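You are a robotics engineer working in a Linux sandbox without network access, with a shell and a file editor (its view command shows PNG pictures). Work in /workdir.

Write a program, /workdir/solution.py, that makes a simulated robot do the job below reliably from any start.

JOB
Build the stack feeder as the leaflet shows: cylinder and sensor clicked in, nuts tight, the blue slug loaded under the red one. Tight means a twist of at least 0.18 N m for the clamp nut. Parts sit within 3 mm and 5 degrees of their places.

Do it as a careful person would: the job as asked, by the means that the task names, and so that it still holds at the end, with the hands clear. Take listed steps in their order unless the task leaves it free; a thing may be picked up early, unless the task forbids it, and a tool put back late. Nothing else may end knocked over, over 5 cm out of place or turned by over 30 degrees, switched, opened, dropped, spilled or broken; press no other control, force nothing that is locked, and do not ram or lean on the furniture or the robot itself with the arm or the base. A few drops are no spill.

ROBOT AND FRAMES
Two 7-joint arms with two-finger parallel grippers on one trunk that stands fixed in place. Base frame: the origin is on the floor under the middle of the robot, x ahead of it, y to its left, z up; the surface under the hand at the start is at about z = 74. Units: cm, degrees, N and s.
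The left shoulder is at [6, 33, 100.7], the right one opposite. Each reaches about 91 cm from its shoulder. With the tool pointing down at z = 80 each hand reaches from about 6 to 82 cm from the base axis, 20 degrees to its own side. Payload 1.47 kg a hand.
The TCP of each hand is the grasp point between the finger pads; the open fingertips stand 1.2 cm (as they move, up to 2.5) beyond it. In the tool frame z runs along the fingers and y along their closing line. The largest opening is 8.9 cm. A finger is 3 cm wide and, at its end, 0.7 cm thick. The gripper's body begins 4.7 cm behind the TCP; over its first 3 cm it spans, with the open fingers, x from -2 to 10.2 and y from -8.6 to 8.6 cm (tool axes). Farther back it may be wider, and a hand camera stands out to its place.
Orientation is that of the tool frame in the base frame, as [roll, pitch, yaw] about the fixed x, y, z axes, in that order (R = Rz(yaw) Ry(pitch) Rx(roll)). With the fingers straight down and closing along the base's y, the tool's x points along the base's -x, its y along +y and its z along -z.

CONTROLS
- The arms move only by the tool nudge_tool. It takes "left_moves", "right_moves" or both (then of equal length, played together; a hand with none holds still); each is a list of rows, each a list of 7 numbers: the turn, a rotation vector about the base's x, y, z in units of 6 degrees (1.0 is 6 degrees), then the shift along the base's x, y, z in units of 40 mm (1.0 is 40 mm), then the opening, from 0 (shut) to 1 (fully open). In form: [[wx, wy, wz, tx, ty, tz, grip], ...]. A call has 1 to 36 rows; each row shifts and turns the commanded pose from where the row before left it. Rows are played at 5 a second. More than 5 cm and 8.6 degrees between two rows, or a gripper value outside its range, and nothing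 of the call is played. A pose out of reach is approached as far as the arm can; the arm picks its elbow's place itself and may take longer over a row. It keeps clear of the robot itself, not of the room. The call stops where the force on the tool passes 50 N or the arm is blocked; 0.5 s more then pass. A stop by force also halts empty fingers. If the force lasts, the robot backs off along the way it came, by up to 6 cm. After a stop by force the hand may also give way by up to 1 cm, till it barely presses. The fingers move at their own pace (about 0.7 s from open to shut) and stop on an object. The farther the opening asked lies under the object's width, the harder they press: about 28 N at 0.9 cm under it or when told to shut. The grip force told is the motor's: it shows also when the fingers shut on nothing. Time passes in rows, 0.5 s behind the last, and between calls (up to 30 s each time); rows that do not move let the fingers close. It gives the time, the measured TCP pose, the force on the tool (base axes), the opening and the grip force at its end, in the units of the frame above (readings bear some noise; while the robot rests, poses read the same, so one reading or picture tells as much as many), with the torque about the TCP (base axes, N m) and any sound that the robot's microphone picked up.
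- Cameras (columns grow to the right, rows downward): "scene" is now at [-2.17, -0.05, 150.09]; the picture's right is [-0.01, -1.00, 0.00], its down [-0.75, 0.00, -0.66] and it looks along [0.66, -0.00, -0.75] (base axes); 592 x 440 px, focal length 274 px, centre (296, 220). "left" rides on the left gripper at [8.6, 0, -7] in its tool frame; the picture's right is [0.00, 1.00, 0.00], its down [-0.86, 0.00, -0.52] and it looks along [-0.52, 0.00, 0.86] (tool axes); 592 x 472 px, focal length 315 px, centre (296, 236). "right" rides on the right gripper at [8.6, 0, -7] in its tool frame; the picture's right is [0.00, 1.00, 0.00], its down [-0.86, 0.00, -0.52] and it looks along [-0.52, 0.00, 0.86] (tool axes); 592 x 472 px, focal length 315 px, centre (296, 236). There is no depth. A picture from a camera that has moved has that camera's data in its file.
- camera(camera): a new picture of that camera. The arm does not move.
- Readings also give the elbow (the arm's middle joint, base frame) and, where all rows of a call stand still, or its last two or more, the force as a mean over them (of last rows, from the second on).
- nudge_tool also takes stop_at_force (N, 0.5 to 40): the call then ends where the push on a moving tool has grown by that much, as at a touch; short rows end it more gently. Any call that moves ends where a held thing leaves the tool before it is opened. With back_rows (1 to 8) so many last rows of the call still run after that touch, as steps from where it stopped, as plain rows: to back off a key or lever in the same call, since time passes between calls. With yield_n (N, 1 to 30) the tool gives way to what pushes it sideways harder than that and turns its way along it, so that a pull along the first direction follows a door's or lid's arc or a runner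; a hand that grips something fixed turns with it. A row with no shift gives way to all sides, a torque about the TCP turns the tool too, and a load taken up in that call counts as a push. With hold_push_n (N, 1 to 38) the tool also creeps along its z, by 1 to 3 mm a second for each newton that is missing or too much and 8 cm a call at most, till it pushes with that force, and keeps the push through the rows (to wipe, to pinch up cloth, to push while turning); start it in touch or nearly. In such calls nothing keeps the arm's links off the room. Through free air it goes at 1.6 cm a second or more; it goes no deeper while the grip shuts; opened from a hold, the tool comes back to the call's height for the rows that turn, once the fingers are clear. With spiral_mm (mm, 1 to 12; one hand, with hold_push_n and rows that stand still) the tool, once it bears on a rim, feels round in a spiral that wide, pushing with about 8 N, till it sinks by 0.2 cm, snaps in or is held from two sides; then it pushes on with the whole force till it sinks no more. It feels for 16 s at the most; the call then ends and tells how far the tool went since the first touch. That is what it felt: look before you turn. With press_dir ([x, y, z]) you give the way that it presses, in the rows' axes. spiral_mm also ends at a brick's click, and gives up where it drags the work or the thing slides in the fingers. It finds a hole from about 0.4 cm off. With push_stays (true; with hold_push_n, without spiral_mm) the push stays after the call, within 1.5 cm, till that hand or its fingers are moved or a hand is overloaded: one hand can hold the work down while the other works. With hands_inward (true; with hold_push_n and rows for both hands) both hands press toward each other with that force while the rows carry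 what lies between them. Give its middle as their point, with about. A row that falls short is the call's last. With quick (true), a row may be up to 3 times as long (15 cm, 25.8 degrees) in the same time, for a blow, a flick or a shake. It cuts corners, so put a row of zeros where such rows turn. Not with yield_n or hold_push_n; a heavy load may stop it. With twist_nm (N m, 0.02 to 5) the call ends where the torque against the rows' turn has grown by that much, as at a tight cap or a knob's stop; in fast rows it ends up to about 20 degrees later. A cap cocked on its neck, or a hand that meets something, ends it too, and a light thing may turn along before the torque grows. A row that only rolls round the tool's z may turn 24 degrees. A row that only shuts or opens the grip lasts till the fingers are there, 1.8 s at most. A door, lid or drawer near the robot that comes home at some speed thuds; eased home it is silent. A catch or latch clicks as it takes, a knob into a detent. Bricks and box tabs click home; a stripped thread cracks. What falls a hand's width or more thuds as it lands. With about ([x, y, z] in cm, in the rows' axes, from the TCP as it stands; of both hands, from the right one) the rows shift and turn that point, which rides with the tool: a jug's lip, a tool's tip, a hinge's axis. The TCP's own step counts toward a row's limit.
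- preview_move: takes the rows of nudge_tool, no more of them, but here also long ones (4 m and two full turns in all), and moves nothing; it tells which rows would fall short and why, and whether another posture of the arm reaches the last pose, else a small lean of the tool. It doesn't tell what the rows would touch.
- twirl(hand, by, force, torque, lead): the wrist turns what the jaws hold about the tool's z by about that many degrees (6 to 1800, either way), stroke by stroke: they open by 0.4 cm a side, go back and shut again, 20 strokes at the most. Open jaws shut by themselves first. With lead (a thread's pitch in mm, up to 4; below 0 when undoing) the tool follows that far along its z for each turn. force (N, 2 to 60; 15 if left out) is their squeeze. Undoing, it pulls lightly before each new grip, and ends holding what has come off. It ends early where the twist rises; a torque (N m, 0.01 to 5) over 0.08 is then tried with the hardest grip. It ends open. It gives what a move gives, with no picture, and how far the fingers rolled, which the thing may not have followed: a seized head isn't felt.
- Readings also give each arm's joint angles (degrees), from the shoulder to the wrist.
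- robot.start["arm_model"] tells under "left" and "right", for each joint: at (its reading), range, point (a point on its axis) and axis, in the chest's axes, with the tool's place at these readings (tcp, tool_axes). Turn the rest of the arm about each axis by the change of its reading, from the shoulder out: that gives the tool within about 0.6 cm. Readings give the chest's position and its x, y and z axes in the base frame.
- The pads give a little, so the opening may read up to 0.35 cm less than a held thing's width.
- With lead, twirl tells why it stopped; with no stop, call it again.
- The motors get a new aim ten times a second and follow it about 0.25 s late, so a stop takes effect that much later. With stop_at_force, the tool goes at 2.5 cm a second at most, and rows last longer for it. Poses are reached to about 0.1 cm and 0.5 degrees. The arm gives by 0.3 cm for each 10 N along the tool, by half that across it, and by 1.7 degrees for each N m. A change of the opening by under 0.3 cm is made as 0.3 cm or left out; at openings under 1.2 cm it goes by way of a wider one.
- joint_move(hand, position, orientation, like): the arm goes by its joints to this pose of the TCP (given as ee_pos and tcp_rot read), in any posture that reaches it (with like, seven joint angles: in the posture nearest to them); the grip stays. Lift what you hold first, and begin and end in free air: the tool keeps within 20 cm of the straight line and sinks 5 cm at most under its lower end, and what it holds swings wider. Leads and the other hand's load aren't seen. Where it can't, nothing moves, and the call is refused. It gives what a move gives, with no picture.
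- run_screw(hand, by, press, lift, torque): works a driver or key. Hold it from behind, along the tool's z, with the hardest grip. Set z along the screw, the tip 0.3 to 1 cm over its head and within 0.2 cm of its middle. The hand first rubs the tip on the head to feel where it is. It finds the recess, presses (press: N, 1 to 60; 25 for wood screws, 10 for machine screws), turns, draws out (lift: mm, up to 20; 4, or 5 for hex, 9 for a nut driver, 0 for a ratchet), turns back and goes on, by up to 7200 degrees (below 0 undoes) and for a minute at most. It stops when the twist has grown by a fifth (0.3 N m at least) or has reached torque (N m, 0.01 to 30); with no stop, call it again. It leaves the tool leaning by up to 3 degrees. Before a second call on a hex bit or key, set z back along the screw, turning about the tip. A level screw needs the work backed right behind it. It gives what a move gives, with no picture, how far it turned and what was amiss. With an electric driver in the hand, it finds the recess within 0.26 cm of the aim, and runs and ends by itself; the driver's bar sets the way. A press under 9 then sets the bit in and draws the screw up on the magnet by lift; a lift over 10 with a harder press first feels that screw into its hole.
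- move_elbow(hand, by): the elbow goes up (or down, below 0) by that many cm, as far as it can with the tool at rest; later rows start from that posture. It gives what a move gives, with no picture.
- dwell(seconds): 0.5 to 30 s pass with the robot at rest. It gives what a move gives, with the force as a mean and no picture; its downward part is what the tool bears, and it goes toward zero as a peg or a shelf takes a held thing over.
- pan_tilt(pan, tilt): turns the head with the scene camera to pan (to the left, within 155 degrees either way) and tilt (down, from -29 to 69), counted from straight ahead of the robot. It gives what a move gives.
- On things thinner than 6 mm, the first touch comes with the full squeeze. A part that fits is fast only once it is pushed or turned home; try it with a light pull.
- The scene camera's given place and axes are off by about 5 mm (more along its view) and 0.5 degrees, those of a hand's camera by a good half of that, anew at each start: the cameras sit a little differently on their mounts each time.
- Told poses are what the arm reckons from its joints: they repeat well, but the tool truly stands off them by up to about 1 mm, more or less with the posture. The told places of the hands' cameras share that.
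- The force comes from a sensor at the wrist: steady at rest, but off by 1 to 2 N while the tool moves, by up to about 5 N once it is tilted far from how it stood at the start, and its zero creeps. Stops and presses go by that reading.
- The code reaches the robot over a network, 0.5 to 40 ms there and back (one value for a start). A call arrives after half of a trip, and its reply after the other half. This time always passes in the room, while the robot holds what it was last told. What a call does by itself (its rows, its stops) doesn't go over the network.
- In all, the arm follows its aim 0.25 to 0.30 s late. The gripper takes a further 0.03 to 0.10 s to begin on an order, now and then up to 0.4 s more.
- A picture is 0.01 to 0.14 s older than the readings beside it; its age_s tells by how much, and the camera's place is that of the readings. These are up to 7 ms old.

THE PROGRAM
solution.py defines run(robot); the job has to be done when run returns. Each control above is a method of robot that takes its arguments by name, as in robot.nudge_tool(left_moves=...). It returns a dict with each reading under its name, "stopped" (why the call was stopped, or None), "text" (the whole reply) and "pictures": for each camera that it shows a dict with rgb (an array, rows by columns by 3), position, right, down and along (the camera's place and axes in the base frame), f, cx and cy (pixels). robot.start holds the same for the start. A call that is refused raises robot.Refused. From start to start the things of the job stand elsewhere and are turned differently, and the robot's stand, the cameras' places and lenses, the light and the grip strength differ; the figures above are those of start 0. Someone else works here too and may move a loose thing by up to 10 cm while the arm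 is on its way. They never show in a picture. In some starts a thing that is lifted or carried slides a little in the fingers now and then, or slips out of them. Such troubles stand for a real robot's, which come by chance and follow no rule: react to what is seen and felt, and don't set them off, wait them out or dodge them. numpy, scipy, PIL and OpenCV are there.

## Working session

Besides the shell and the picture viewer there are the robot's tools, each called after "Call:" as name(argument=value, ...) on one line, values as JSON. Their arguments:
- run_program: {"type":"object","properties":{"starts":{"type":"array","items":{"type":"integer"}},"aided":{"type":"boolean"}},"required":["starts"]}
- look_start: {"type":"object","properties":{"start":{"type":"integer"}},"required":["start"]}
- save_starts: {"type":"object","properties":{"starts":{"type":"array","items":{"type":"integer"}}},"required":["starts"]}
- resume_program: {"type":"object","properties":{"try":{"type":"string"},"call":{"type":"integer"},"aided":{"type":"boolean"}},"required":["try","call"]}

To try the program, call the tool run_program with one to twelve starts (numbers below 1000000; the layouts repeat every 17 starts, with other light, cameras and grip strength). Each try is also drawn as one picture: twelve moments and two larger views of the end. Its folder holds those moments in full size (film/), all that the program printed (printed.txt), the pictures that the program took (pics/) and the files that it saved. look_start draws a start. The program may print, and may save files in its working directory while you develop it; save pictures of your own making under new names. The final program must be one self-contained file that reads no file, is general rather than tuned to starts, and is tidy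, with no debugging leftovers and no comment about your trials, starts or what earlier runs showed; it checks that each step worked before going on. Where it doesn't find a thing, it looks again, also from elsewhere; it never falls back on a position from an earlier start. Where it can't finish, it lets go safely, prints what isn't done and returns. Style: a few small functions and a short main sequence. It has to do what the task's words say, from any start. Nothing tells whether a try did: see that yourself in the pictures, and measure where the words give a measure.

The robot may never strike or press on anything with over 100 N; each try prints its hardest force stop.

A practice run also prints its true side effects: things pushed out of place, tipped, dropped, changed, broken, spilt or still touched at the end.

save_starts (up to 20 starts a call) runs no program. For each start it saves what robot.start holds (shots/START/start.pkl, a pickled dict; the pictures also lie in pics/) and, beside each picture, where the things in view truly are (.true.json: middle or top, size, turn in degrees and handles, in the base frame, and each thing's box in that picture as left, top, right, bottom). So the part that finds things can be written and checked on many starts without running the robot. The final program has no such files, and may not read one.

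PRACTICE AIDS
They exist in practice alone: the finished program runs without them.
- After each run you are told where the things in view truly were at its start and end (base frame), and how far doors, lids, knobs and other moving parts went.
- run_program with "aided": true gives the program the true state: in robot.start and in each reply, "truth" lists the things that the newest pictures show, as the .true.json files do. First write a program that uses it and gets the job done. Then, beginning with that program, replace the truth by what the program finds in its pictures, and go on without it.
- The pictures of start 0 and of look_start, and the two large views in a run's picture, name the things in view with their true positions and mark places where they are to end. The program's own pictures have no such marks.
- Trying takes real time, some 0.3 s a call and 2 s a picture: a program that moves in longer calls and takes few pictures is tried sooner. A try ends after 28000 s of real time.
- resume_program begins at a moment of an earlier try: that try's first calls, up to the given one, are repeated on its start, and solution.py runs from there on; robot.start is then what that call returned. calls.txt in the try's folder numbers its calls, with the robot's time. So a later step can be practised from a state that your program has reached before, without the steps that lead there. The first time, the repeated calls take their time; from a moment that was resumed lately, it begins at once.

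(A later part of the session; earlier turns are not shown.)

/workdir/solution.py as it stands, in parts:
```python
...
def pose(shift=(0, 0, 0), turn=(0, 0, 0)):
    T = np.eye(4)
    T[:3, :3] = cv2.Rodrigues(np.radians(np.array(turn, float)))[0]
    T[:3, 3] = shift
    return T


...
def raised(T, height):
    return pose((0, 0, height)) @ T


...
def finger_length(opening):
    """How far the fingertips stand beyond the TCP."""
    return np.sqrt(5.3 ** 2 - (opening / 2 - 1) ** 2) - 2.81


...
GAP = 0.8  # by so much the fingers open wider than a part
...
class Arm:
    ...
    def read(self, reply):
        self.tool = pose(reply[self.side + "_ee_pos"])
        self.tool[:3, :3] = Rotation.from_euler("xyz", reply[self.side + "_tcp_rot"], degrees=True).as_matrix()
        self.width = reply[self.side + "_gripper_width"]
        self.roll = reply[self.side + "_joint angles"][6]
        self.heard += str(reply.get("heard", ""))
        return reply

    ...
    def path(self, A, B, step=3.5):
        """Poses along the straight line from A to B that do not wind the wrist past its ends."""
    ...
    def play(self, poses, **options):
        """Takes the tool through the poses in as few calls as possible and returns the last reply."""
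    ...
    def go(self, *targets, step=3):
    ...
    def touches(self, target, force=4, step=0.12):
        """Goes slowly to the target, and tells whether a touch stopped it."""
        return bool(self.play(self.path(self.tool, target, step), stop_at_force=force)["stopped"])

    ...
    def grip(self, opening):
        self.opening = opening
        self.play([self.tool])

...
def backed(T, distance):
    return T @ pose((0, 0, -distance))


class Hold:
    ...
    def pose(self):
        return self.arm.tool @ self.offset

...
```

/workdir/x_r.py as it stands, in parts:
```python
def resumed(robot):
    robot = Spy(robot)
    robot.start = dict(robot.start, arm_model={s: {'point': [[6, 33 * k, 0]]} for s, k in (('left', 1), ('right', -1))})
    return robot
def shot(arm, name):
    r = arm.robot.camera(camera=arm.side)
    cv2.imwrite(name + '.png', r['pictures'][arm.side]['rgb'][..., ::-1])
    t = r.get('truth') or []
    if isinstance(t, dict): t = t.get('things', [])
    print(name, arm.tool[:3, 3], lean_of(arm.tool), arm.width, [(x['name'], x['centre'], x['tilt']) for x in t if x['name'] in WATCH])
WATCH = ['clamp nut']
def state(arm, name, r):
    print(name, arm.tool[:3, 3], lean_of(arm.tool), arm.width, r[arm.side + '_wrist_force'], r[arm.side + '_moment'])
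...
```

```bash
cd /workdir && cat src/c_vision.py src/e_plan.py
```

```text
# ---------------------------------------------------------------- pictures

COLOURS = {  # hue, saturation and brightness, with the table as white
    "tan": ((26, 52), (0.25, 0.54), (0.3, 2)), "yellow": ((28, 60), (0.54, 1), (0.3, 2)),
    "orange": ((-2, 22), (0.35, 1), (0.3, 2)), "red": ((-25, -2), (0.35, 1), (0.3, 2)),
    "green": ((90, 165), (0.2, 1), (0.15, 2)), "blue": ((200, 235), (0.4, 1), (0.35, 2)),
    "black": ((-60, 300), (0, 0.4), (0, 0.46)), "silver": ((-60, 300), (0, 0.25), (0.4, 0.8))}


def grid(x, y, step, z):
    rows, columns = np.meshgrid(np.arange(x[0], x[1] + 1e-6, step), np.arange(y[0], y[1] + 1e-6, step), indexing="ij")
    return np.stack([rows, columns, np.full_like(rows, z)], -1)


def sample(image, pixels):
    return cv2.remap(image, pixels.astype("f4"), None, cv2.INTER_LINEAR, borderMode=cv2.BORDER_REPLICATE)


class Picture:
    def __init__(self, shot, correction=np.eye(4)):
        self.told = pose(shot["position"])
        self.told[:3, :3] = Rotation.from_matrix(np.c_[shot["right"], shot["down"], shot["along"]]).as_matrix()
        self.pose = self.told @ correction
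        self.focal, self.centre = shot["f"], np.array([shot["cx"], shot["cy"]]) - 0.5
        self.screens = []  # shapes, with their poses, that hide what is behind them
        self.image = cv2.GaussianBlur(shot["rgb"].astype("f4"), (0, 0), 0.7)
        pixels = self.project(grid((30, 95), (-50, 50), 1, TABLE))
        table = sample(self.image, pixels)[self.inside(pixels)]
        self.image /= np.median(table[table.min(1) >= np.percentile(table.min(1), 65)], 0)

    def project(self, points):
        local = apply(inv(self.pose), points)
        return local[..., :2] * (self.focal / np.maximum(local[..., 2:], 1e-3)) + self.centre

    def inside(self, pixels):
        return ((pixels > 3) & (pixels < np.array(self.image.shape[1::-1]) - 4)).all(-1)

    def hidden(self, points, screens=None, beyond=1):
        """Which points lie behind a screen, or with a large `beyond`, on any line of sight to one."""
        hidden = np.zeros(len(points), bool)
        for shape, T in self.screens if screens is None else screens:
            hidden |= shape.entry(apply(inv(T), self.pose[:3, 3]), apply(inv(T), points)) < beyond
        return hidden

    @cached_property
    def masks(self):
        hsv = cv2.cvtColor(self.image, cv2.COLOR_RGB2HSV)
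        hsv[..., 0] = (hsv[..., 0] + 60) % 360 - 60
        return {name: (cv2.inRange(hsv, *zip(*np.array(limits, float))) / 255).astype("f4")
                for name, limits in COLOURS.items()}

    def shows(self, colour, points):
        pixels = self.project(points)
        return (sample(self.masks[colour], pixels) > 0.5) & self.inside(pixels)

    @cached_property
    def edge_maps(self):
        """For eight directions, how clear an edge of that direction lies near each pixel."""
        dx, dy = (cv2.Sobel(self.image, -1, *order, scale=1 / 8) for order in ((1, 0), (0, 1)))
        maps = []
        for angle in np.arange(8) * np.pi / 8:
            across = norm(dx * np.cos(angle) + dy * np.sin(angle), axis=2)
            along = norm(dy * np.cos(angle) - dx * np.sin(angle), axis=2)
            clear = np.clip((across - 1.5 * along - 0.01) / 0.04, 0, 1).astype("f4")
            maps.append(cv2.GaussianBlur(cv2.dilate(clear, np.ones((3, 3))), (0, 0), 1.2))
        return np.array(maps)

    def outline(self, shape, T):
        """The shape's edge samples in view: their points, pixels, normals in the picture and weights."""
        samples, directions = shape.seen_from(apply(inv(T), self.pose[:3, 3]))
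        points = apply(T, samples)
        pixels = self.project(points)
        tangents = self.project(apply(T, samples + directions)) - pixels
        lengths = norm(tangents, axis=1) + 1e-9
        keep = self.inside(pixels) & ~self.hidden(points)
        normals = tangents[:, ::-1] * (-1, 1) / lengths[:, None]
        return samples[keep], pixels[keep], normals[keep], np.minimum(lengths[keep] / 4, 1)

    def nearest_edges(self, pixels, normals, reach):
        """How far along each normal the nearest edge lies, and how clear it is."""
        steps = np.arange(-reach - 1, reach + 1.01, 0.5)
        lines = pixels[:, None] + normals[:, None] * steps[:, None]
        aside = normals[:, None, ::-1] * (-1, 1)
        profiles = sum(sample(self.image, lines + k * aside) for k in (-1, 0, 1)) / 3
        slopes = norm(profiles[:, 2:] - profiles[:, :-2], axis=2)
        before, here, after, steps = slopes[:, :-2], slopes[:, 1:-1], slopes[:, 2:], steps[2:-2]
        peaks = (here >= before) & (here > after)
        best = np.arange(len(pixels)), (np.sqrt(here) * peaks * np.exp(-(steps / reach) ** 2 / 2)).argmax(1)
        bend = np.minimum(before - 2 * here + after, -1e-6)
        offsets = steps + np.clip((before - after) / bend, -1, 1) / 4
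        return offsets[best], np.clip((here[best] - 0.012) / 0.04, 0, 1) * peaks[best]


def adjust(sights, spread, reaches):
    """Finds the unknowns that lay the shapes' edges onto those in the pictures.

    A sight is a picture, a shape and a function from the unknowns to the shape's pose. Also returns
    how much edge was found where it should be, and how much was looked for.
    """
    x, prior = np.zeros(len(spread)), np.diag(1 / np.square(spread))
    for reach in reaches:
        rows = []
        for picture, shape, place in sights:
            points, pixels, normals, weights = picture.outline(shape, place(x))
            if len(points):
                slopes = [((picture.project(apply(place(x + dx), points)) - pixels) * normals).sum(1) * 1e3
                          for dx in np.eye(len(x)) / 1e3]
                rows.append(np.c_[(*picture.nearest_edges(pixels, normals, reach), weights, *slopes)])
        if not rows:
            return x, 0, 1
        rows = np.vstack(rows)
        (offsets, clear, weights), slopes, step = rows[:, :3].T, rows[:, 3:], np.zeros(len(x))
        for _ in range(6):
            trust = weights * clear / (1 + ((offsets - slopes @ step) / (0.3 * reach)) ** 2)
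            step = np.linalg.solve((slopes.T * trust) @ slopes + prior, (slopes.T * trust) @ offsets - prior @ x)
        x = x + step
    return x, (weights * np.sqrt(clear) * np.exp(-((offsets - slopes @ step) / 1.3) ** 2)).sum(), weights.sum()


# How unsure a pose is along and about x, y and z
LEVEL = 2, 2, 0.001, 0.01, 0.01, 10           # of a thing on the table
TUMBLED = 2, 2, 1, 15, 15, 15                 # of one that lies on others
BUILT_IN = 0.2, 0.2, 0.08, 0.01, 0.01, 0.7    # of one that was measured before
PUT_IN = 0.2, 0.2, 0.2, 2, 2, 2               # of one that was just let go in its place
STEADY = 0.04, 0.1, 0.04, 0.1, 0.3, 0.1       # of a held part, in the tool's axes
SLID = 0.1, 0.1, 0.1, 0.1, 0.3, 0.1           # of one that has slid in the fingers
SWUNG = 0.1, 0.1, 0.1, 0.3, 3, 0.3            # of one that has turned in them
Fit = namedtuple("Fit", "pose support score")


def fit(shape, T, pictures, spread=LEVEL, reaches=(6, 4, 2.5, 2), pivot=None):
    pivot = pose(T[:3, 3]) if pivot is None else pivot
    arm = inv(pivot) @ T

    def place(x):
        return pivot @ pose(x[:3], x[3:]) @ arm

    x, found, sought = adjust([(picture, shape, place) for picture in pictures], spread, reaches)
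    return Fit(place(x), found / sought, found - 0.45 * sought)


def search(shape, poses, pictures, radius, step):
    """Slides the shape level from each of the poses; returns the best place for each, and its score."""
    shifts = grid((-radius, radius), (-radius, radius), step, 0).reshape(-1, 3)
    found = []
    for T in poses:
        scores = np.zeros(len(shifts))
        for picture in pictures:
            points, _, normals, weights = picture.outline(shape, T)
            stride = len(points) // 70 + 1
            pixels = picture.project(apply(T, points[::stride]) + shifts[:, None]).round().astype(int)
            columns, rows = np.moveaxis(np.clip(pixels, 0, np.array(picture.image.shape[1::-1]) - 1), 2, 0)
            ways = np.round(np.arctan2(*normals[::stride].T[::-1]) * 8 / np.pi).astype(int) % 8
            scores += (picture.edge_maps[ways, rows, columns] - 0.3) @ weights[::stride] * stride
        found.append((scores.max(), pose(shifts[scores.argmax()]) @ T))
    return sorted(found, key=lambda item: -item[0])


def best_fit(shape, poses, pictures, radius, step, count, spread=LEVEL):
    """Fits the most promising of the poses that differ from each other, and returns the best fit."""
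    starts = []
    for _, T in search(shape, poses, pictures, radius, step):
        if len(starts) < count and all(norm(turn_between(T, other)) > 25 for other in starts):
            starts.append(T)
    return max((fit(shape, T, pictures, spread) for T in starts), key=lambda found: found.score)


def calibrate(pictures, plate):
    """From views of the plate all round: how the camera sits on its mount, and the plate's pose."""
    def moved(x):
        return pose(plate[:3, 3]) @ pose(x[6:9], x[9:]) @ pose(-plate[:3, 3]) @ plate

    def seen_by(picture):
        return lambda x: picture.pose @ inv(picture.pose @ pose(x[:3], x[3:6])) @ moved(x)

    x, found, sought = adjust([(picture, PLATE, seen_by(picture)) for picture in pictures],
                              (0.5,) * 6 + LEVEL, (10, 7, 4, 3, 2, 2))
    return pose(x[:3], x[3:6]), Fit(moved(x), found / sought, found - 0.45 * sought)


# ---------------------------------------------------------------- the table top

CELL = 0.25
GROUND = grid((25, 110), (-65, 65), CELL, TABLE)
BODIES = {"tan": (0.3, 1.9, 2.2), "yellow": (0.3, 1.3, 1.6), "orange": (2.8, 3.4, 4.7), "green": (1.5, 9.5, 10),
          "red": (0.3, 2.2, 2.5), "blue": (0.3, 2.2, 2.5), "black": (1.9, 2.9, 3.5)}  # two heights in it, and its top
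DRAB = "black", "silver"


def disc(radius):
    return cv2.getStructuringElement(cv2.MORPH_ELLIPSE, (2 * round(radius / CELL) + 1,) * 2)


def widened(heights, margin):
    return cv2.dilate(heights, disc(margin))


def cells_of(points):
    cells = np.clip((points[..., :2] - GROUND[0, 0, :2]) / CELL + 0.5, 0, np.array(GROUND.shape[:2]) - 1).astype(int)
    return cells[..., 0], cells[..., 1]


def heights_of(things):
    heights = np.zeros(GROUND.shape[:2], "f4")
    for shape, T in things:
        area = tuple(slice(cells.min(), cells.max() + 1) for cells in cells_of(apply(T, shape.points)))
        share = shape.entry(apply(inv(T), T[:3, 3] + 1e4 * Z), apply(inv(T), GROUND[area].reshape(-1, 3)))
        heights[area] = np.maximum(heights[area], ((1 - share) * (T[2, 3] + 1e4 - TABLE)).reshape(heights[area].shape))
    return heights


def footprints(picture, colour, levels, known):
    """The cells above which the picture shows the colour at all these heights, apart from known things."""
    hit = np.all([picture.shows(colour, GROUND + level * Z) for level in levels], 0)
    screens = [thing for thing in picture.screens + known if thing[0] is not PLATE or colour in DRAB]
    hit[hit] = ~picture.hidden(GROUND[hit] + levels[0] * Z, screens, beyond=np.inf)
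    return hit


def bare_table(picture, level):
    """The cells that look bright, and about as bright as anything near them."""
    here = sample(picture.image.min(2), picture.project(GROUND + level * Z))
    near = cv2.morphologyEx(cv2.GaussianBlur(here, (0, 0), 1.5), cv2.MORPH_CLOSE, np.ones((41, 41)))
    return (here > 0.85 * near) & (near > 0.65)


def sightings(part, picture, known):
    """Places where the picture shows a patch of the part's colour; those of its size that stand alone come first."""
    level = 0.8 * part.shape.middle(part.resting(part.lies[0]))[2]
    area = 1.3 * np.prod(np.ptp(part.shape.points, axis=0)) ** (2 / 3) / CELL ** 2
    bare = bare_table(picture, level)
    patches = (footprints(picture, part.colour, [level], known) & ~bare).astype("u1")
    if part.colour in DRAB:
        patches = cv2.morphologyEx(patches, cv2.MORPH_OPEN, np.ones((4, 4)))
    count, labels = cv2.connectedComponents(cv2.morphologyEx(patches, cv2.MORPH_CLOSE, disc(0.75)))
    found = []
    for patch in ((labels == label).astype("u1") for label in range(1, count)):
        misfit = abs(np.log(patch.sum() / area))
        if misfit < 2:
            rim = widened(patch, 2.5) > widened(patch, 1.25)
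            found.append((misfit - 4 * min(bare[rim].mean(), 0.75), GROUND[patch > 0].mean(0)))
    return [spot for _, spot in sorted(found, key=lambda item: item[0]) if spot[0] < 92 and abs(spot[1]) < 58]


class Surroundings:
    """How high things stand on the table: those known by shape, and those that show in the pictures."""

    def __init__(self, known, pictures, without=()):
        seen = np.max([footprints(picture, colour, levels, [*known, *without]) * np.float32(top)
                       for picture in pictures for colour, (*levels, top) in BODIES.items()], 0)
        seen = cv2.morphologyEx(seen, cv2.MORPH_OPEN, np.ones((3, 3)))
        vacated, built = widened(heights_of(without), 1) > 0, heights_of(known)
        self.heights = np.where(built > 0, built, seen * ~vacated)
        self.free = (bare_table(pictures[0], 0.5) | vacated) & (self.heights == 0)
        self.layers = np.dstack([built] + [widened(self.heights, margin) for margin in (0.25, 0.75, 1.75)])

    def including(self, shape, T):
        more = copy(self)
        more.layers = np.maximum(self.layers, widened(heights_of([(shape, T)]), 1.75)[..., None] * (0, 0, 0, 1))
        return more

    def crowding(self, points):
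        """The cost of each set of points standing where it does, by how near it comes to things."""
        inside = (self.layers[cells_of(points)] + TABLE + 0.1 > points[..., 2:]).any(-2)
        return inside @ (1e4, 20, 3, 0.7)

    def shortfall(self, points):
        """How much higher the points have to be to pass over everything."""
        return (np.maximum(self.layers[..., -1][cells_of(points)], 2) + TABLE + 1.5 - points[..., 2]).max()

    def free_spots(self, radius):
        free = cv2.distanceTransform(self.free.astype("u1"), cv2.DIST_L2, 5) * CELL
        free[(np.abs(GROUND[..., 0] - 52) > 14) | (np.abs(GROUND[..., 1]) > 30)] = 0
        spots = []
        while free.max() > radius and len(spots) < 8:
            spots.append(GROUND.reshape(-1, 3)[free.argmax()])
            free[norm(GROUND - spots[-1], axis=2) < 7] = 0
        return spots


# ---------------------------------------------------------------- planning

Move = namedtuple("Move", "arm grasp target final")


def effort(arms, grasps, places, around, lean_limit=62, lift=2):
    """The cost of holding a part at each of the places, by each arm with each grasp."""
    tools = np.array(places)[:, None] @ np.array([grasp.tool for grasp in grasps])
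    widths = np.array([grasp.width for grasp in grasps])
    lean = np.degrees(np.arccos(np.clip(-tools[..., 2, 2], -1, 1)))
    costs = np.array([arm.strain(raised(tools, lift), lean) for arm in arms]) + np.where(lean > lean_limit, np.inf, 0)
    for place, width in product(range(len(places)), set(widths)):
        usable = np.isfinite(costs[:, place]).any(0) & (widths == width)
        T, hand = tools[place, usable].astype("f4"), hand_points(width + GAP).astype("f4")
        costs[:, place, usable] += around.crowding(hand @ T[:, :3, :3].transpose(0, 2, 1) + T[:, None, :3, 3])
    return np.hstack(costs + np.array([grasp.cost for grasp in grasps]) / 2)


def grasps_for(arms, part, start, around):
    """The part's grasps; where it lies hemmed in, also those that take it with the edge of the pads."""
    if effort(arms, part.grasps, [start], around).min() < 20:
        return part.grasps
    edgewise = [grasp._replace(tool=grasp.tool @ pose(X * shift), cost=grasp.cost + 4)
                for grasp in part.grasps for shift in (-1.1, 1.1)]
    costs = effort(arms, edgewise, [start], around).reshape(len(arms), -1).min(0)
    return part.grasps + [grasp for grasp, cost in zip(edgewise, costs) if cost < 100]


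def plan(arms, part, start, goals, around, setbacks):
    """The next move on the cheapest way to one of the goals, which may lead by way of free spots on the table.

    After repeated setbacks the costs are blurred, so that other moves get their chance.
    """
    def blurred(costs):
        return costs + max(setbacks - 1, 0) * np.random.default_rng(setbacks).random(costs.shape)

    targets = [goal @ spin(360 * k / part.symmetry) for goal in goals for k in range(part.symmetry)]
    finals, grasps = len(targets), grasps_for(arms, part, start, around)
    picking = blurred(effort(arms, grasps, [start], around)[0])
    placing = blurred(effort(arms, grasps, targets, around, 20, part.entry + 1))
    spots = around.free_spots(np.ptp(part.shape.points, axis=0).max() / 2 + 1)
    if spots and (picking + placing).min() > 4:
        lies = [part.resting(turn) for turn in (*part.lies, *part.tips_from)]
        stops = [pose(spot) @ spin(yaw) @ lie for spot in spots for yaw in range(0, 360, 30) for lie in lies]
        holding = blurred(effort(arms, grasps, stops, around))
        onward = np.full(holding.shape, np.inf)
        for _ in range(4):
            remaining = (holding + np.minimum(placing.min(0), onward.min(0))).min(1).reshape(-1, len(lies))
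            remaining[:, len(part.lies):] = remaining[:, :1]
            onward = holding + 4 + remaining.reshape(-1, 1)
        placing, targets = np.vstack([placing, onward]), targets + stops
    total = picking + placing
    if total.min() > 1e3:
        raise Trouble("no hand can get at it")
    target, choice = np.unravel_index(total.argmin(), total.shape)
    arm, grasp = divmod(choice, len(grasps))
    return Move(arms[arm], grasps[grasp], targets[target], target < finals)
```

```bash
cd /workdir && cat show.sh sum.py x_r.py x_c.py ed.py; ls runs | tail -20; ls
```

```text
#!/bin/bash
sed -E 's/ ?\|? ?stops so far: [0-9]+, the hardest at [0-9]+ N//; s/ ?\|? ?(left|right) joints allow a turn about the tool.s z of: \[[^]]*\]//g; s/the force on the tool changed by as much as was asked; the commanded pose.*got/TOUCH/; s/; the commanded pose is now the measured one//' runs/$1*/printed.txt | grep -vE '^    \[[0-9]+ t=[0-9.]+ [a-z_]+ (\{[^}]*\})?\] *$' | cut -c1-${2:-250}
import sys, glob, re
import numpy as np
num = lambda s: np.array(s.split(), float)
for d in sorted(sum((glob.glob(f'runs/{a}*') for a in sys.argv[1:]), [])):
    L = open(d + '/printed.txt').read().split('\n'); part = ''; out = []
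    for l in L:
        if l.startswith('====='): part = l[6:].split(' [')[0]
        flag = False
        if l.startswith(('TROUBLE', 'Not done', 'The stack', 'Traceback', '    REFUSED')) or 'passed its limit' in l or 'blocked' in l: flag = True
        if m := re.match(r'recognised .* ([\d.]+) \[([^\[]*)\]$', l): flag = float(m[1]) < 0.62 or num(m[2]).max() < 0.45
        if m := re.match(r'  before grasp \[(.*?)\] \[(.*?)\] ([\d.]+)', l): flag = float(m[3]) < 0.55 or abs(num(m[1])).max() > 0.3 or abs(num(m[2])).max() > 2
        if m := re.match(r'  sits \[(.*?)\] \[(.*?)\] ([\d.]+) \[(.*?)\]', l): flag = float(m[3]) < 0.58 or np.hypot(*num(m[1])[:2]) > 0.17 or num(m[1])[2] > 0.16 or np.linalg.norm(num(m[2])) > 3 or num(m[4]).max() < 0.4
        if m := re.match(r'  in hand \[(.*?)\] \[(.*?)\] ([\d.]+)', l):
            t = re.search(r'truth \[(.*?)\] tilt (\d+)/(\d+)', l)
            flag = 'SLID' in l or float(m[3]) < 0.5 or bool(t and (abs(num(t[1])[:2]).max() > 0.3 or abs(int(t[2]) - int(t[3])) > 2))
        if m := re.match(r'  base \[(.*?)\] \[(.*?)\] ([\d.]+)', l): flag = float(m[3]) < 0.55 or abs(num(m[1])).max() > 0.3
        if m := re.match(r'  set down \[(.*?)\]', l): flag = abs(num(m[1])).max() > 0.25
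        if l.startswith('  pressed') and part not in ('cylinder', 'sensor'): flag = True
        if m := re.match(r'  pressed \[(.*?)\]', l): flag = flag or num(m[1])[2] > 0.15
        if l.startswith('  outlet'): l = l.split(' [')[0]; flag = float(l.split()[1]) > 0.15 or float(l.split()[2]) < 0.05
        if l.startswith('  pushed'): flag = True
        if m := re.match(r'  in tube \[(.*?)\] ([\d.]+) \[(.*?)\]', l): flag = float(m[2]) < 0.7 or abs(num(m[1])[2] + .5) > 0.6 or num(m[3])[0] < 1.45 * num(m[3])[2]
        if 'twirl ]' in l and 'stopped' in l and 'torque asked' not in l: flag = True
        if 'out of reach' in l: flag = True
        if l.startswith('plan') and ' False ' in l and part not in ('cylinder', 'sensor'): flag = True
        if flag: out.append(f'  {part[:8]:8s} ' + re.sub(r' +', ' ', re.sub(r'(left|right) joints allow[^|]*\|?|; the commanded pose.*|, approached as far as the arm can', '', l))[:170])
    print(d, 'plans', sum(l.startswith('plan') for l in L)); print('\n'.join(out[:45]))

def resumed(robot):
    robot = Spy(robot)
    robot.start = dict(robot.start, arm_model={s: {'point': [[6, 33 * k, 0]]} for s, k in (('left', 1), ('right', -1))})
    return robot
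def shot(arm, name):
    r = arm.robot.camera(camera=arm.side)
    cv2.imwrite(name + '.png', r['pictures'][arm.side]['rgb'][..., ::-1])
    t = r.get('truth') or []
    if isinstance(t, dict): t = t.get('things', [])
    print(name, arm.tool[:3, 3], lean_of(arm.tool), arm.width, [(x['name'], x['centre'], x['tilt']) for x in t if x['name'] in WATCH])
WATCH = ['clamp nut']
def state(arm, name, r):
    print(name, arm.tool[:3, 3], lean_of(arm.tool), arm.width, r[arm.side + '_wrist_force'], r[arm.side + '_moment'])
def bench_from(robot, left, right, plate, built):
    bench = Bench(robot)
    for arm, (s, t) in zip(bench.arms, (left, right)):
        arm.camera_fix = pose(s, t); arm.parked = norm(arm.tool[:3, 3] - arm.home) < 1
    bench.things = {'plate': (PLATE, plate)}
    for part in PARTS[:built]: bench.things[part.name] = part.shape, bench.place_of(part)
    scene = Picture(robot.camera(camera='scene')['pictures']['scene'])
    bench.around = Surroundings(bench.known, [scene])
    return bench
def run(robot):
    robot = resumed(robot)
    bench = bench_from(robot, FIXL, FIXR, PLATE_AT, 7)
    WATCH[:] = ['test slug']
    centre_slug(bench, 0.8)
    shot(bench.arms[1], 's0')
    print(red_on_top(bench, PARTS[-1]))
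    persist(build_in, bench, PARTS[-1])
    shot(bench.arms[1], 's1')
FIXL, FIXR = ((0.12, 0.15, 0.26), (-0.03, 0.02, -0.04)), ((0.42, -0.23, -0.18), (-0.03, -0.2, 0.86))
PLATE_AT = pose((59.42, 0.18, 75.2)) @ spin(-90)
def edit(p, *pairs):
    s = open(p).read()
    for a, b in pairs:
        assert s.count(a) == 1, (p, a, s.count(a))
        s = s.replace(a, b)
    open(p, 'w').write(s)
def between(p, a, b, new):
    s = open(p).read(); i = s.index(a); j = s.index(b, i) if b else len(s)
    open(p, 'w').write(s[:i] + new + s[j:])
018_start50
019_start50
020_start53
020_start54
020_start69
021_start69
022_start69
023_start69
024_start69
025_start53
026_start53
027_start54
028_start53
029_start53
030_start55
030_start56
030_start57
030_start58
030_start59
030_start60
cal.pkl
cam0.json
crop.py
dev.py
ed.py
geo.py
lib0.py
m_fing.py
m_parts.py
m_plate.py
measure.py
old_f_steps.txt
pics
plan.txt
plan2.txt
plate.json
rect.py
runs
shots
show.sh
solution.py
src
start0
sum.py
t_bev.py
t_c.py
t_cal.py
t_col.py
t_cost.py
t_hold.py
t_hv.py
t_hv2.py
t_leaf.py
t_lean.py
t_m.py
t_out.py
t_plan.py
t_rec.py
t_s2.py
t_scene.py
t_slide.py
t_x.py
up.py
v
x_c.py
x_collect.py
x_dev.py
x_r.py
x_t.py
```

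```bash
cd /workdir && for s in 020_start53 020_start54 020_start69 030_start55 030_start56 030_start57 030_start58 030_start59; do echo "#### $s"; ./show.sh $s 260 | awk '/===== cylinder/{p=1} /===== bridge/{p=0} p' | grep -E 'spiral|lowered|pressed|sits|=====|heard' ; done
```

```text
#### 020_start53
===== cylinder [66]
  lowered [0.05 0.05 0.65]
    [120 t=235.7 nudge_tool {'hold_push_n': 30, 'spiral_mm': 2}] | the left tool went since the first touch: [-0.02, -0.03, -0.52] | stopped in row 8 (left hand): it sank and bears again, or is held from two sides
  pressed [ 0.05 -0.08  0.13]
  lowered [0.04 0.03 0.51]
    [130 t=255.2 nudge_tool {'hold_push_n': 30, 'spiral_mm': 3}] | the left tool went since the first touch: [0.03, -0.02, -0.09] | stopped in row 8 (left hand): it sank and bears again, or is held from two sides
  pressed [0.08 0.   0.38]
  lowered [ 0.   -0.    1.03]
    [140 t=269.0 nudge_tool {'hold_push_n': 30, 'spiral_mm': 4}] | the left tool went since the first touch: [0.03, 0.07, -0.94] | heard: snap | stopped in row 8 (left hand): it sank and bears again, or is held from two sides
  pressed [ 0.08 -0.06 -0.05]
  sits [0.03 0.02 0.01] [-0.2 -1.  -0.1] 0.78 [0.66 0.78]
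===== sensor [149]
  lowered [-0.01 -0.04  1.21]
    [234 t=455.5 nudge_tool {'hold_push_n': 25, 'spiral_mm': 2}] | the right tool went since the first touch: [-0.11, 0.0, -0.13] | heard: snap | stopped in row 8 (right hand): it sank and bears again, or is held from two sides
  pressed [-0.01 -0.04  0.08]
  sits [-0.02 -0.    0.07] [-0.  -0.3  1.2] 0.75 [0.79 0.61]
#### 020_start54
===== cylinder [112]
  lowered [ 0.14 -0.03  0.94]
    [184 t=391.3 nudge_tool {'hold_push_n': 30, 'spiral_mm': 2}] | the left tool went since the first touch: [-0.14, 0.06, -0.62] | stopped in row 8 (left hand): it sank and bears again, or is held from two sides
  pressed [0.08 0.01 0.05]
  sits [ 0.04 -0.03  0.12] [-0.1 -0.6 -0. ] 0.78 [0.77 0.8 ]
===== sensor [193]
  lowered [ 0.05 -0.    0.17]
    [287 t=606.2 nudge_tool {'hold_push_n': 25, 'spiral_mm': 2}] | the right tool went since the first touch: [-0.07, -0.02, -0.12] | heard: snap | stopped in row 8 (right hand): it sank and bears again, or is held from two sides
  pressed [ 0.07 -0.04  0.02]
  sits [ 0.01 -0.01  0.05] [-0.5 -0.3  1.3] 0.74 [0.74 0.62]
#### 020_start69
===== cylinder [91]
  lowered [ 0.06 -0.07  0.6 ]
    [146 t=310.5 nudge_tool {'hold_push_n': 30, 'spiral_mm': 2}] | the left tool went since the first touch: [0.02, 0.12, -0.72] | heard: snap | stopped in row 8 (left hand): it sank and bears again, or is held from two sides
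  pressed [ 0.02  0.   -0.16]
  sits [0.02 0.   0.02] [-0.3 -0.5 -0.2] 0.77 [0.78 0.74]
===== sensor [155]
  lowered [0.06 0.06 0.19]
    [309 t=631.4 nudge_tool {'hold_push_n': 25, 'spiral_mm': 2}] | the right tool went since the first touch: [-0.11, -0.04, -0.13] | heard: snap | stopped in row 8 (right hand): it sank and bears again, or is held from two sides
  pressed [0.1  0.05 0.05]
  sits [-0.02  0.02  0.06] [-0.1 -0.4  1. ] 0.74 [0.69 0.62]
#### 030_start55
===== cylinder [83]
  lowered [-0.02 -0.06  0.93]
    [140 t=264.7 nudge_tool {'hold_push_n': 30, 'spiral_mm': 2}] | the left tool went since the first touch: [-0.04, -0.01, -0.15] | heard: snap | stopped in row 8 (left hand): it sank and bears again, or is held from two sides
  pressed [ 0.   -0.04  0.01]
  sits [0.01 0.03 0.05] [ 0.3 -0.4  0.1] 0.76 [0.7  0.78]
===== sensor [149]
  lowered [0.06 0.02 0.14]
    [208 t=401.5 nudge_tool {'hold_push_n': 25, 'spiral_mm': 2}] | the left tool went since the first touch: [-0.1, 0.06, -0.12] | heard: snap | stopped in row 8 (left hand): it sank and bears again, or is held from two sides
  pressed [0.03 0.01 0.03]
  sits [0.03 0.04 0.01] [ 0.5 -0.4  1. ] 0.72 [0.59 0.76]
#### 030_start56
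===== cylinder [67]
  lowered [ 0.   -0.03  0.2 ]
    [188 t=368.9 nudge_tool {'hold_push_n': 30, 'spiral_mm': 2}] | the left tool went since the first touch: [-0.03, 0.04, -0.14] | heard: snap | stopped in row 8 (left hand): it sank and bears again, or is held from two sides
  pressed [ 0.05 -0.01  0.04]
  sits [0.01 0.03 0.04] [-0.1 -0.4 -0.4] 0.69 [0.79 0.71]
===== sensor [197]
  lowered [0.01 0.03 1.27]
    [252 t=500.1 nudge_tool {'hold_push_n': 25, 'spiral_mm': 2}] | the left tool went since the first touch: [-0.04, 0.02, -0.01]
  pressed [0.07 0.01 0.17]
  lowered [ 0.05 -0.07  1.31]
    [272 t=524.2 nudge_tool {'hold_push_n': 25, 'spiral_mm': 3}] left hand out of reach, approached as far as the arm can: row 8 (row 8: the arm is stretched; short by 0.0 cm and 0.0 degrees) | the left tool went since the first touch: [-0.11, 0.0, -0.12] | he
  pressed [ 0.11 -0.09  0.19]
  sits [0.04 0.03 0.03] [ 0.6 -0.8  0.2] 0.7 [0.52 0.83]
#### 030_start57
===== cylinder [70]
  lowered [-0.02  0.01  1.01]
    [126 t=240.5 nudge_tool {'hold_push_n': 30, 'spiral_mm': 2}] | the left tool went since the first touch: [-0.08, 0.03, -0.15] | heard: snap | stopped in row 8 (left hand): it sank and bears again, or is held from two sides
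  pressed [-0.02  0.05 -0.04]
  sits [0.02 0.01 0.01] [-0.1 -0.4 -0. ] 0.77 [0.74 0.72]
===== sensor [135]
  lowered [-0.01  0.03  0.17]
    [291 t=599.5 nudge_tool {'hold_push_n': 25, 'spiral_mm': 2}] | the right tool went since the first touch: [-0.01, -0.02, 0.0]
  pressed [-0.    0.04  0.16]
  lowered [-0.01  0.03  1.37]
    [304 t=614.1 nudge_tool {'hold_push_n': 25, 'spiral_mm': 3}] | the right tool went since the first touch: [-0.05, -0.08, -1.19] | heard: snap | stopped in row 8 (right hand): it sank and bears again, or is held from two sides
  pressed [-0.09  0.    0.13]
  sits [-0.04  0.02  0.1 ] [ 0.2 -0.8  0.7] 0.66 [0.58 0.66]
#### 030_start58
===== cylinder [67]
  lowered [ 0.05 -0.03  1.03]
    [148 t=264.7 nudge_tool {'hold_push_n': 30, 'spiral_mm': 2}] | the left tool went since the first touch: [-0.03, 0.05, -1.02] | heard: snap | stopped in row 8 (left hand): it sank and bears again, or is held from two sides
  pressed [-0.01  0.02  0.02]
  sits [0.01 0.02 0.05] [ 0.3 -1.  -0.2] 0.75 [0.8  0.75]
===== sensor [157]
  lowered [ 0.03 -0.02  0.17]
    [217 t=408.0 nudge_tool {'hold_push_n': 25, 'spiral_mm': 2}] | the right tool went since the first touch: [-0.07, -0.04, -0.12] | heard: snap | stopped in row 8 (right hand): it sank and bears again, or is held from two sides
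  pressed [ 0.08 -0.01  0.03]
  sits [-0.12  0.1  -0.01] [1.2 1.8 1.2] 0.62 [0.81 0.62]
#### 030_start59
===== cylinder [70]
  lowered [ 0.03 -0.06  0.99]
    [154 t=299.4 nudge_tool {'hold_push_n': 30, 'spiral_mm': 2}] | the left tool went since the first touch: [0.01, 0.1, -0.89] | stopped in row 8 (left hand): it sank and bears again, or is held from two sides
  pressed [-0.    0.02  0.09]
  sits [ 0.04 -0.01  0.15] [ 0.   0.1 -0.1] 0.76 [0.81 0.62]
===== sensor [163]
  lowered [ 0.07 -0.    0.18]
    [222 t=443.1 nudge_tool {'hold_push_n': 25, 'spiral_mm': 2}] | the right tool went since the first touch: [-0.13, -0.03, -0.12] | heard: snap | stopped in row 8 (right hand): it sank and bears again, or is held from two sides
  pressed [ 0.03 -0.01  0.04]
  sits [-0.02  0.03  0.03] [ 0.4 -0.1  0.8] 0.77 [0.7  0.49]
```

```bash
cd /workdir && ls runs/030_start59 | head; sed -n '148,160p' runs/030_start59/calls.txt | cut -c1-400; ./show.sh 030_start59 330 | awk '/===== cylinder/{p=1} /===== sensor/{p=0} p' | tail -22; grep -n 'spiral' runs/030_start56/printed.txt | cut -c1-600
```

```text
calls.txt
dbg_041r.jpg
dbg_047.jpg
dbg_055.jpg
dbg_055b.jpg
dbg_058.jpg
dbg_058b.jpg
dbg_070c.jpg
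dbg_081r.jpg
dbg_084.jpg
148 281.0 s nudge_tool
149 282.1 s dwell
150 282.1 s camera
151 285.7 s nudge_tool
152 286.7 s dwell
153 287.5 s nudge_tool
154 299.4 s nudge_tool
155 300.9 s nudge_tool
156 302.6 s nudge_tool
157 305.4 s nudge_tool
158 306.4 s dwell
159 306.4 s camera
160 314.2 s nudge_tool
    [94 t=180.8 nudge_tool {'stop_at_force': 2.5}] | stopped in row 12 (left hand): TOUCH
  set down [ 0.09 -0.07  0.02]
recognised cylinder [49.45 21.3  75.32] [49.53 21.33 75.3 ] [ 81. -47. -47.] 0.74 [0.73 0.66]
plan cylinder left False 2.2 pick lean [ 11. -20.   0.] 135.0 place lean [-19. -32.  -0.] 244.0 [57.7 28.6 75.8] [27. 16. 59.]
  before grasp [-0.06 -0.09 -0.  ] [-0.  -0.   0.2] 0.69 truth [0.15 0.09 0.  ] tilt 90/90
  gripped 2.2 [-0.04  0.02  0.08] [-0.1 -0.2  0. ]
  in hand [-0.1  -0.08  0.02] [ 0.  -0.   0.1] 0.6 truth [0.16 0.09 0.  ] tilt 30/30
    [121 t=232.9 nudge_tool {'stop_at_force': 2.5}] | stopped in row 14 (left hand): TOUCH
  set down [ 0.03  0.06 -0.06]
recognised cylinder [57.73 28.68 75.72] [57.21 29.03 75.3 ] [-0.  0. 60.] 0.77 [0.64 0.68]
plan cylinder left True 2.2 pick lean [-0.  0.  0.] 244.0 place lean [0. 0. 0.] 113.0 [64.5  7.5 76.7] [  0.   0. -90.]
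  before grasp [-0.03 -0.02 -0.  ] [ 0.  -0.   0.2] 0.68 truth [0.11 0.11 0.03] tilt 0/0
  gripped 2.2 [-0.04  0.01  0.06] [0.1 0.3 0.1]
  in hand [0.08 0.11 0.03] [0.  0.  0.1] 0.58 truth [ 0.09  0.   -0.01] tilt 0/0
  base [-0.06 -0.03  0.01] [ 0.   -0.   -0.17] 0.82 miss [ 0.07 -0.02 -2.68] [ 0.   0.1 -0.3]
  in hand [0.01 0.03 0.  ] [0.  0.1 0. ] 0.57 truth [ 0.12  0.03 -0.04] tilt 0/0
  base [-0.07 -0.04  0.01] [ 0.   -0.   -0.18] 0.82 miss [-0.02  0.09 -2.  ] [0.1 0.1 0.2]
    [151 t=285.7 nudge_tool {'stop_at_force': 4}] | stopped in row 13 (left hand): TOUCH
  lowered [ 0.03 -0.06  0.99]
    [154 t=299.4 nudge_tool {'hold_push_n': 30, 'spiral_mm': 2}] | the left tool went since the first touch: [0.01, 0.1, -0.89] | stopped in row 8 (left hand): it sank and bears again, or is held from two sides
  pressed [-0.    0.02  0.09]
  sits [ 0.04 -0.01  0.15] [ 0.   0.1 -0.1] 0.76 [0.81 0.62]
143:    [188 t=368.9 nudge_tool {'hold_push_n': 30, 'spiral_mm': 2}] left joints allow a turn about the tool's z of: [130.0, -280.0] | the left tool went since the first touch: [-0.03, 0.04, -0.14] | heard: snap | stopped in row 8 (left hand): it sank and bears again, or is held from two sides; the commanded pose is now the measured one
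197:    [252 t=500.1 nudge_tool {'hold_push_n': 25, 'spiral_mm': 2}] left joints allow a turn about the tool's z of: [220.0, -150.0] | the left tool went since the first touch: [-0.04, 0.02, -0.01]
218:    [272 t=524.2 nudge_tool {'hold_push_n': 25, 'spiral_mm': 3}] left hand out of reach, approached as far as the arm can: row 8 (row 8: the arm is stretched; short by 0.0 cm and 0.0 degrees) | left joints allow a turn about the tool's z of: [220.0, -150.0] | the left tool went since the first touch: [-0.11, 0.0, -0.12] | heard: snap | stopped in row 8 (left hand): it sank and bears again, or is held from two sides; the commanded pose is now the measured one
254:    [314 t=627.4 nudge_tool {'hold_push_n': 8, 'spiral_mm': 2}] left joints allow a turn about the tool's z of: [230.0, -160.0] | the left tool went since the first touch: [-0.07, -0.01, -0.06]
```

```bash
cd /workdir && cat > x_t.py <<'E'
def run(robot):
    robot = resumed(robot)
    arm = Arm(robot, SIDE); arm.opening = 0
    WATCH[:] = ['feed cylinder', 'light sensor']
    state(arm, 'start', robot.dwell(seconds=0.5))
    for f in (20, 30, 38, 38):
        r = arm.play([arm.tool] * 8, hold_push_n=f, press_dir=[0, 0, -1])
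        state(arm, 'press %d' % f, r)
        r = arm.read(robot.dwell(seconds=0.5)); state(arm, ' rest', r)
    shot(arm, 'a')
    top = arm.tool
    r = arm.play(arm.path(arm.tool, raised(arm.tool, 0.5), 0.04), stop_at_force=20)
    state(arm, 'pull', r)
    shot(arm, 'b')
SIDE = 'left'
E
cat src/*.py x_dev.py x_r.py x_t.py > solution.py
```

```text
(no output)
```

Call:
resume_program(try="030_start59", call=154, aided=true)

```text
start 59: the program ran to its end; ended at 314 s after 12 calls; force stops 0; side effects: mg cylinder is still touched; picture: runs/031_start59/film.png
truly, at the start (base frame, cm): feed pusher middle [48.7, 12.1, 75.1], turned -153.0 degrees; tube bridge middle [60.5, -24.9, 76.3], turned 102.0 degrees; stack tube middle [49.2, -18.5, 79.0], turned 94.0 degrees; test slug middle [47.8, -26.5, 75.2], turned -56.0 degrees; test slug middle [48.4, -6.4, 75.2], turned 159.0 degrees; feed cylinder middle [72.7, 21.0, 75.3], turned 50.0 degrees; light sensor middle [48.8, 5.3, 74.8], turned 39.0 degrees; clamp nut middle [54.4, 1.5, 75.5], turned -30.0 degrees; clamp nut middle [71.1, -19.0, 75.5], turned -24.0 degrees
truly, at the end (base frame, cm): feed pusher middle [64.5, -1.8, 76.3], turned -89.0 degrees; tube bridge middle [60.5, -24.9, 76.3], turned 102.0 degrees; stack tube middle [49.2, -18.5, 79.0], turned 94.0 degrees; test slug middle [47.8, -26.5, 75.2], turned -56.0 degrees; test slug middle [48.4, -6.4, 75.2], turned 159.0 degrees; feed cylinder middle [64.5, 5.9, 77.2], turned -90.0 degrees; light sensor middle [48.8, 5.3, 74.8], turned 39.0 degrees; clamp nut middle [54.4, 1.5, 75.5], turned -30.0 degrees; clamp nut middle [71.1, -19.0, 75.5], turned -24.0 degrees; leaflet middle [92.9, 12.3, 87.3], turned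 -100.0 degrees; camera tray middle [61.5, -54.5, 75.7], turned -90.0 degrees
start [64.57  7.54 78.62] [-0.6  1.   0. ] 2.2 [-0.5, 1.0, 0.6] [-0.08, 0.01, 0.03]
    [2 t=302.6 nudge_tool {'hold_push_n': 20}] left joints allow a turn about the tool's z of: [130.0, -260.0]
press 20 [64.58  7.53 78.6 ] [-0.6  1.   0. ] 2.2 [-10.5, 6.2, 19.3] [-0.02, 0.27, 0.01]
 rest [64.58  7.52 78.6 ] [-0.6  1.   0. ] 2.2 [-10.4, 6.2, 19.3] [0.03, 0.29, 0.01]
    [4 t=305.7 nudge_tool {'hold_push_n': 30}] left joints allow a turn about the tool's z of: [130.0, -260.0] | heard: snap
press 30 [64.52  7.5  78.21] [-0.5  1.1  0. ] 2.17 [-17.2, 9.0, 27.4] [0.06, 0.38, -0.01]
 rest [64.52  7.5  78.2 ] [-0.5  1.1  0. ] 2.17 [-17.2, 8.9, 27.4] [0.07, 0.35, 0.0]
    [6 t=308.9 nudge_tool {'hold_push_n': 38}] left joints allow a turn about the tool's z of: [130.0, -260.0]
press 38 [64.57  7.43 77.88] [-0.3  0.7  0. ] 2.17 [-20.4, 10.0, 36.0] [0.23, 0.3, -0.01]
 rest [64.57  7.43 77.88] [-0.3  0.7  0. ] 2.17 [-20.1, 10.0, 36.1] [0.23, 0.34, 0.0]
    [8 t=312.0 nudge_tool {'hold_push_n': 38}] left joints allow a turn about the tool's z of: [130.0, -260.0]
press 38 [64.57  7.43 77.88] [-0.3  0.7  0. ] 2.17 [-21.3, 10.6, 37.6] [0.24, 0.32, 0.0]
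 rest [64.57  7.43 77.88] [-0.3  0.7  0. ] 2.17 [-21.2, 10.6, 37.5] [0.22, 0.34, 0.0]
a [64.57  7.43 77.88] [-0.3  0.7  0. ] 2.17 [('feed cylinder', [64.5, 5.9, 77.2], 0), ('light sensor', [48.8, 5.3, 74.8], 90)]
    [11 t=314.2 nudge_tool {'stop_at_force': 20}] left joints allow a turn about the tool's z of: [130.0, -260.0] | stopped in row 3 (left hand): the force on the tool changed by as much as was asked; the commanded pose now lies on the row's line, as far along as the tool got
pull [64.56  7.43 77.88] [-0.3  0.7  0. ] 2.17 [-3.5, 0.5, 3.2] [-0.02, -0.06, 0.06]
b [64.56  7.43 77.88] [-0.3  0.7  0. ] 2.17 [('feed cylinder', [64.5, 5.9, 77.2], 0), ('light sensor', [48.8, 5.3, 74.8], 90)]
```

```bash
cd /workdir && grep -h 'calibrated' runs/030_start59/printed.txt runs/030_start57/printed.txt runs/030_start60/printed.txt; cat > x_t.py <<'E'
def run(robot):
    robot = resumed(robot)
    arm = Arm(robot, SIDE); arm.opening = 0
    WATCH[:] = ['feed cylinder', 'light sensor']
    T0 = arm.tool
    arm.grip(arm.width + GAP)
    arm.play(arm.path(arm.tool, backed(arm.tool, 3.5), 0.7))
    arm.grip(0)
    shot(arm, 'a')
    top = pose((*T0[:2, 3], TOP + finger_length(0))) ; top[:3, :3] = T0[:3, :3]
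    print(arm.touches(raised(top, -0.4)), arm.tool[:3, 3] - top[:3, 3])
    for f in (10, 15, 20, 25, 30, 36):
        r = arm.play([arm.tool] * 8, hold_push_n=f, press_dir=[0, 0, -1])
        state(arm, 'press %d' % f, r); print(repr(r.get('heard')))
    arm.go(raised(arm.tool, 2), step=0.7)
    shot(arm, 'b')
SIDE, TOP = 'left', 75.2 + 2.55
E
cat src/*.py x_dev.py x_r.py x_t.py > solution.py
```

```text
calibrated left [-0.24  0.15  0.39] [ 0.06 -0.04  0.08] [64.41  0.19 75.2 ] 0.86
calibrated right [ 0.09 -0.2   0.54] [-0.11  0.14  0.13] [64.45  0.21 75.2 ] 0.86
calibrated left [-0.16 -0.   -0.79] [ 0.01 -0.3  -0.06] [64.39  0.18 75.2 ] 0.87
calibrated right [-0.21  0.21  0.04] [-0.03 -0.24  0.26] [64.55  0.37 75.2 ] 0.83
calibrated left [ 0.1  -0.09 -0.29] [0.06 0.21 0.01] [64.48 10.36 75.2 ] 0.86
```

Call:
resume_program(try="030_start59", call=154, aided=true)

```text
start 59: the program ran to its end; ended at 323 s after 14 calls; force stops 0; side effects: none; picture: runs/032_start59/film.png
truly, at the start (base frame, cm): feed pusher middle [48.7, 12.1, 75.1], turned -153.0 degrees; tube bridge middle [60.5, -24.9, 76.3], turned 102.0 degrees; stack tube middle [49.2, -18.5, 79.0], turned 94.0 degrees; test slug middle [47.8, -26.5, 75.2], turned -56.0 degrees; test slug middle [48.4, -6.4, 75.2], turned 159.0 degrees; feed cylinder middle [72.7, 21.0, 75.3], turned 50.0 degrees; light sensor middle [48.8, 5.3, 74.8], turned 39.0 degrees; clamp nut middle [54.4, 1.5, 75.5], turned -30.0 degrees; clamp nut middle [71.1, -19.0, 75.5], turned -24.0 degrees
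truly, at the end (base frame, cm): feed pusher middle [64.5, -1.8, 76.3], turned -89.0 degrees; tube bridge middle [60.5, -24.9, 76.3], turned 102.0 degrees; stack tube middle [49.2, -18.5, 79.0], turned 94.0 degrees; test slug middle [47.8, -26.5, 75.2], turned -56.0 degrees; test slug middle [48.4, -6.4, 75.2], turned 159.0 degrees; feed cylinder middle [64.5, 5.9, 77.2], turned -90.0 degrees; light sensor middle [48.8, 5.3, 74.8], turned 39.0 degrees; clamp nut middle [54.4, 1.5, 75.5], turned -30.0 degrees; clamp nut middle [71.1, -19.0, 75.5], turned -24.0 degrees; leaflet middle [92.9, 12.3, 87.3], turned -100.0 degrees; camera tray middle [61.5, -54.5, 75.7], turned -90.0 degrees
    [1 t=300.9 nudge_tool ] left joints allow a turn about the tool's z of: [130.0, -260.0]
    [2 t=302.6 nudge_tool ] left joints allow a turn about the tool's z of: [130.0, -260.0]
    [3 t=303.6 nudge_tool ] left joints allow a turn about the tool's z of: [130.0, -260.0]
a [64.68  7.64 82.07] [-0.6  1.   0. ] 0.0 [('feed cylinder', [64.5, 5.9, 77.3], 0), ('light sensor', [48.8, 5.3, 74.8], 90)]
    [5 t=307.7 nudge_tool {'stop_at_force': 4}] left joints allow a turn about the tool's z of: [130.0, -260.0] | stopped in row 18 (left hand): the force on the tool changed by as much as was asked; the commanded pose now lies on the row's line, as far along as the tool got
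True [-0.03  0.07  0.2 ]
    [6 t=309.8 nudge_tool {'hold_push_n': 10}] left joints allow a turn about the tool's z of: [130.0, -260.0]
press 10 [64.59  7.58 80.3 ] [-0.4  0.8  0. ] 0.0 [-3.4, 3.2, 10.1] [0.04, 0.12, 0.06]
None
    [7 t=312.0 nudge_tool {'hold_push_n': 15}] left joints allow a turn about the tool's z of: [130.0, -260.0]
press 15 [64.61  7.58 80.28] [-0.4  0.8  0. ] 0.0 [-6.1, 4.9, 15.0] [0.05, 0.19, 0.05]
None
    [8 t=314.1 nudge_tool {'hold_push_n': 20}] left joints allow a turn about the tool's z of: [130.0, -260.0]
press 20 [64.61  7.57 80.27] [-0.4  0.8  0. ] 0.0 [-9.1, 6.0, 19.8] [0.12, 0.19, 0.06]
None
    [9 t=316.3 nudge_tool {'hold_push_n': 25}] left joints allow a turn about the tool's z of: [130.0, -260.0] | heard: snap
press 25 [64.57  7.59 80.17] [-0.3  0.8  0. ] 0.0 [-11.8, 7.1, 24.3] [0.24, 0.24, 0.06]
'snap'
    [10 t=318.4 nudge_tool {'hold_push_n': 30}] left joints allow a turn about the tool's z of: [130.0, -260.0]
press 30 [64.58  7.59 80.16] [-0.2  0.8  0. ] 0.0 [-14.4, 8.4, 29.5] [0.28, 0.31, 0.07]
None
    [11 t=320.6 nudge_tool {'hold_push_n': 36}] left joints allow a turn about the tool's z of: [130.0, -260.0]
press 36 [64.58  7.59 80.16] [-0.2  0.8  0. ] 0.0 [-17.9, 10.3, 35.5] [0.32, 0.41, 0.07]
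None
    [12 t=321.7 nudge_tool ] left joints allow a turn about the tool's z of: [130.0, -260.0]
    [13 t=323.1 nudge_tool {'stop_at_force': 8}] left joints allow a turn about the tool's z of: [130.0, -260.0]
b [64.47  7.61 81.74] [-0.1  1.   0. ] 0.0 [('feed cylinder', [64.5, 5.9, 77.2], 0), ('light sensor', [48.8, 5.3, 74.8], 90)]
```

```bash
cd /workdir && sed -i "s/^SIDE, TOP = .*/SIDE, TOP = 'right', 75.2 + 4.18/" x_t.py && cat src/*.py x_dev.py x_r.py x_t.py > solution.py; ./show.sh 030_start60 300 | head -30; cat runs/030_start60/calls.txt | tail -25
```

```text
calibrated left [ 0.1  -0.09 -0.29] [0.06 0.21 0.01] [64.48 10.36 75.2 ] 0.86
    REFUSED [30] joint_move it found no way there; nothing moved
Not done: pusher, cylinder, sensor, bridge, near nut, far nut, tube, blue slug, red slug. With the pusher: it found no way there; nothing moved.
......................................................................................................................................................
......................................................................................................................................................
......................................................................................................................................................
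......................................................................................................................................................
......................................................................................................................................................
......................................................................................................................................................
......................................................................................................................................................
......................................................................................................................................................
......................................................................................................................................................
......................................................................................................................................................
......................................................................................................................................................
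......................................................................................................................................................
......................................................................................................................................................
......................................................................................................................................................
6 12.8 s dwell
7 12.8 s camera
8 16.2 s nudge_tool
9 17.3 s dwell
10 17.3 s camera
11 20.6 s nudge_tool
12 21.6 s dwell
13 21.7 s camera
14 25.0 s nudge_tool
15 26.1 s dwell
16 26.1 s camera
17 31.1 s joint_move
18 37.9 s nudge_tool
19 38.9 s dwell
20 38.9 s camera
21 42.3 s nudge_tool
22 43.3 s dwell
23 43.3 s camera
24 46.8 s nudge_tool
25 47.8 s dwell
26 47.8 s camera
27 51.2 s nudge_tool
28 52.2 s dwell
29 52.2 s camera
30 57.4 s joint_move
```

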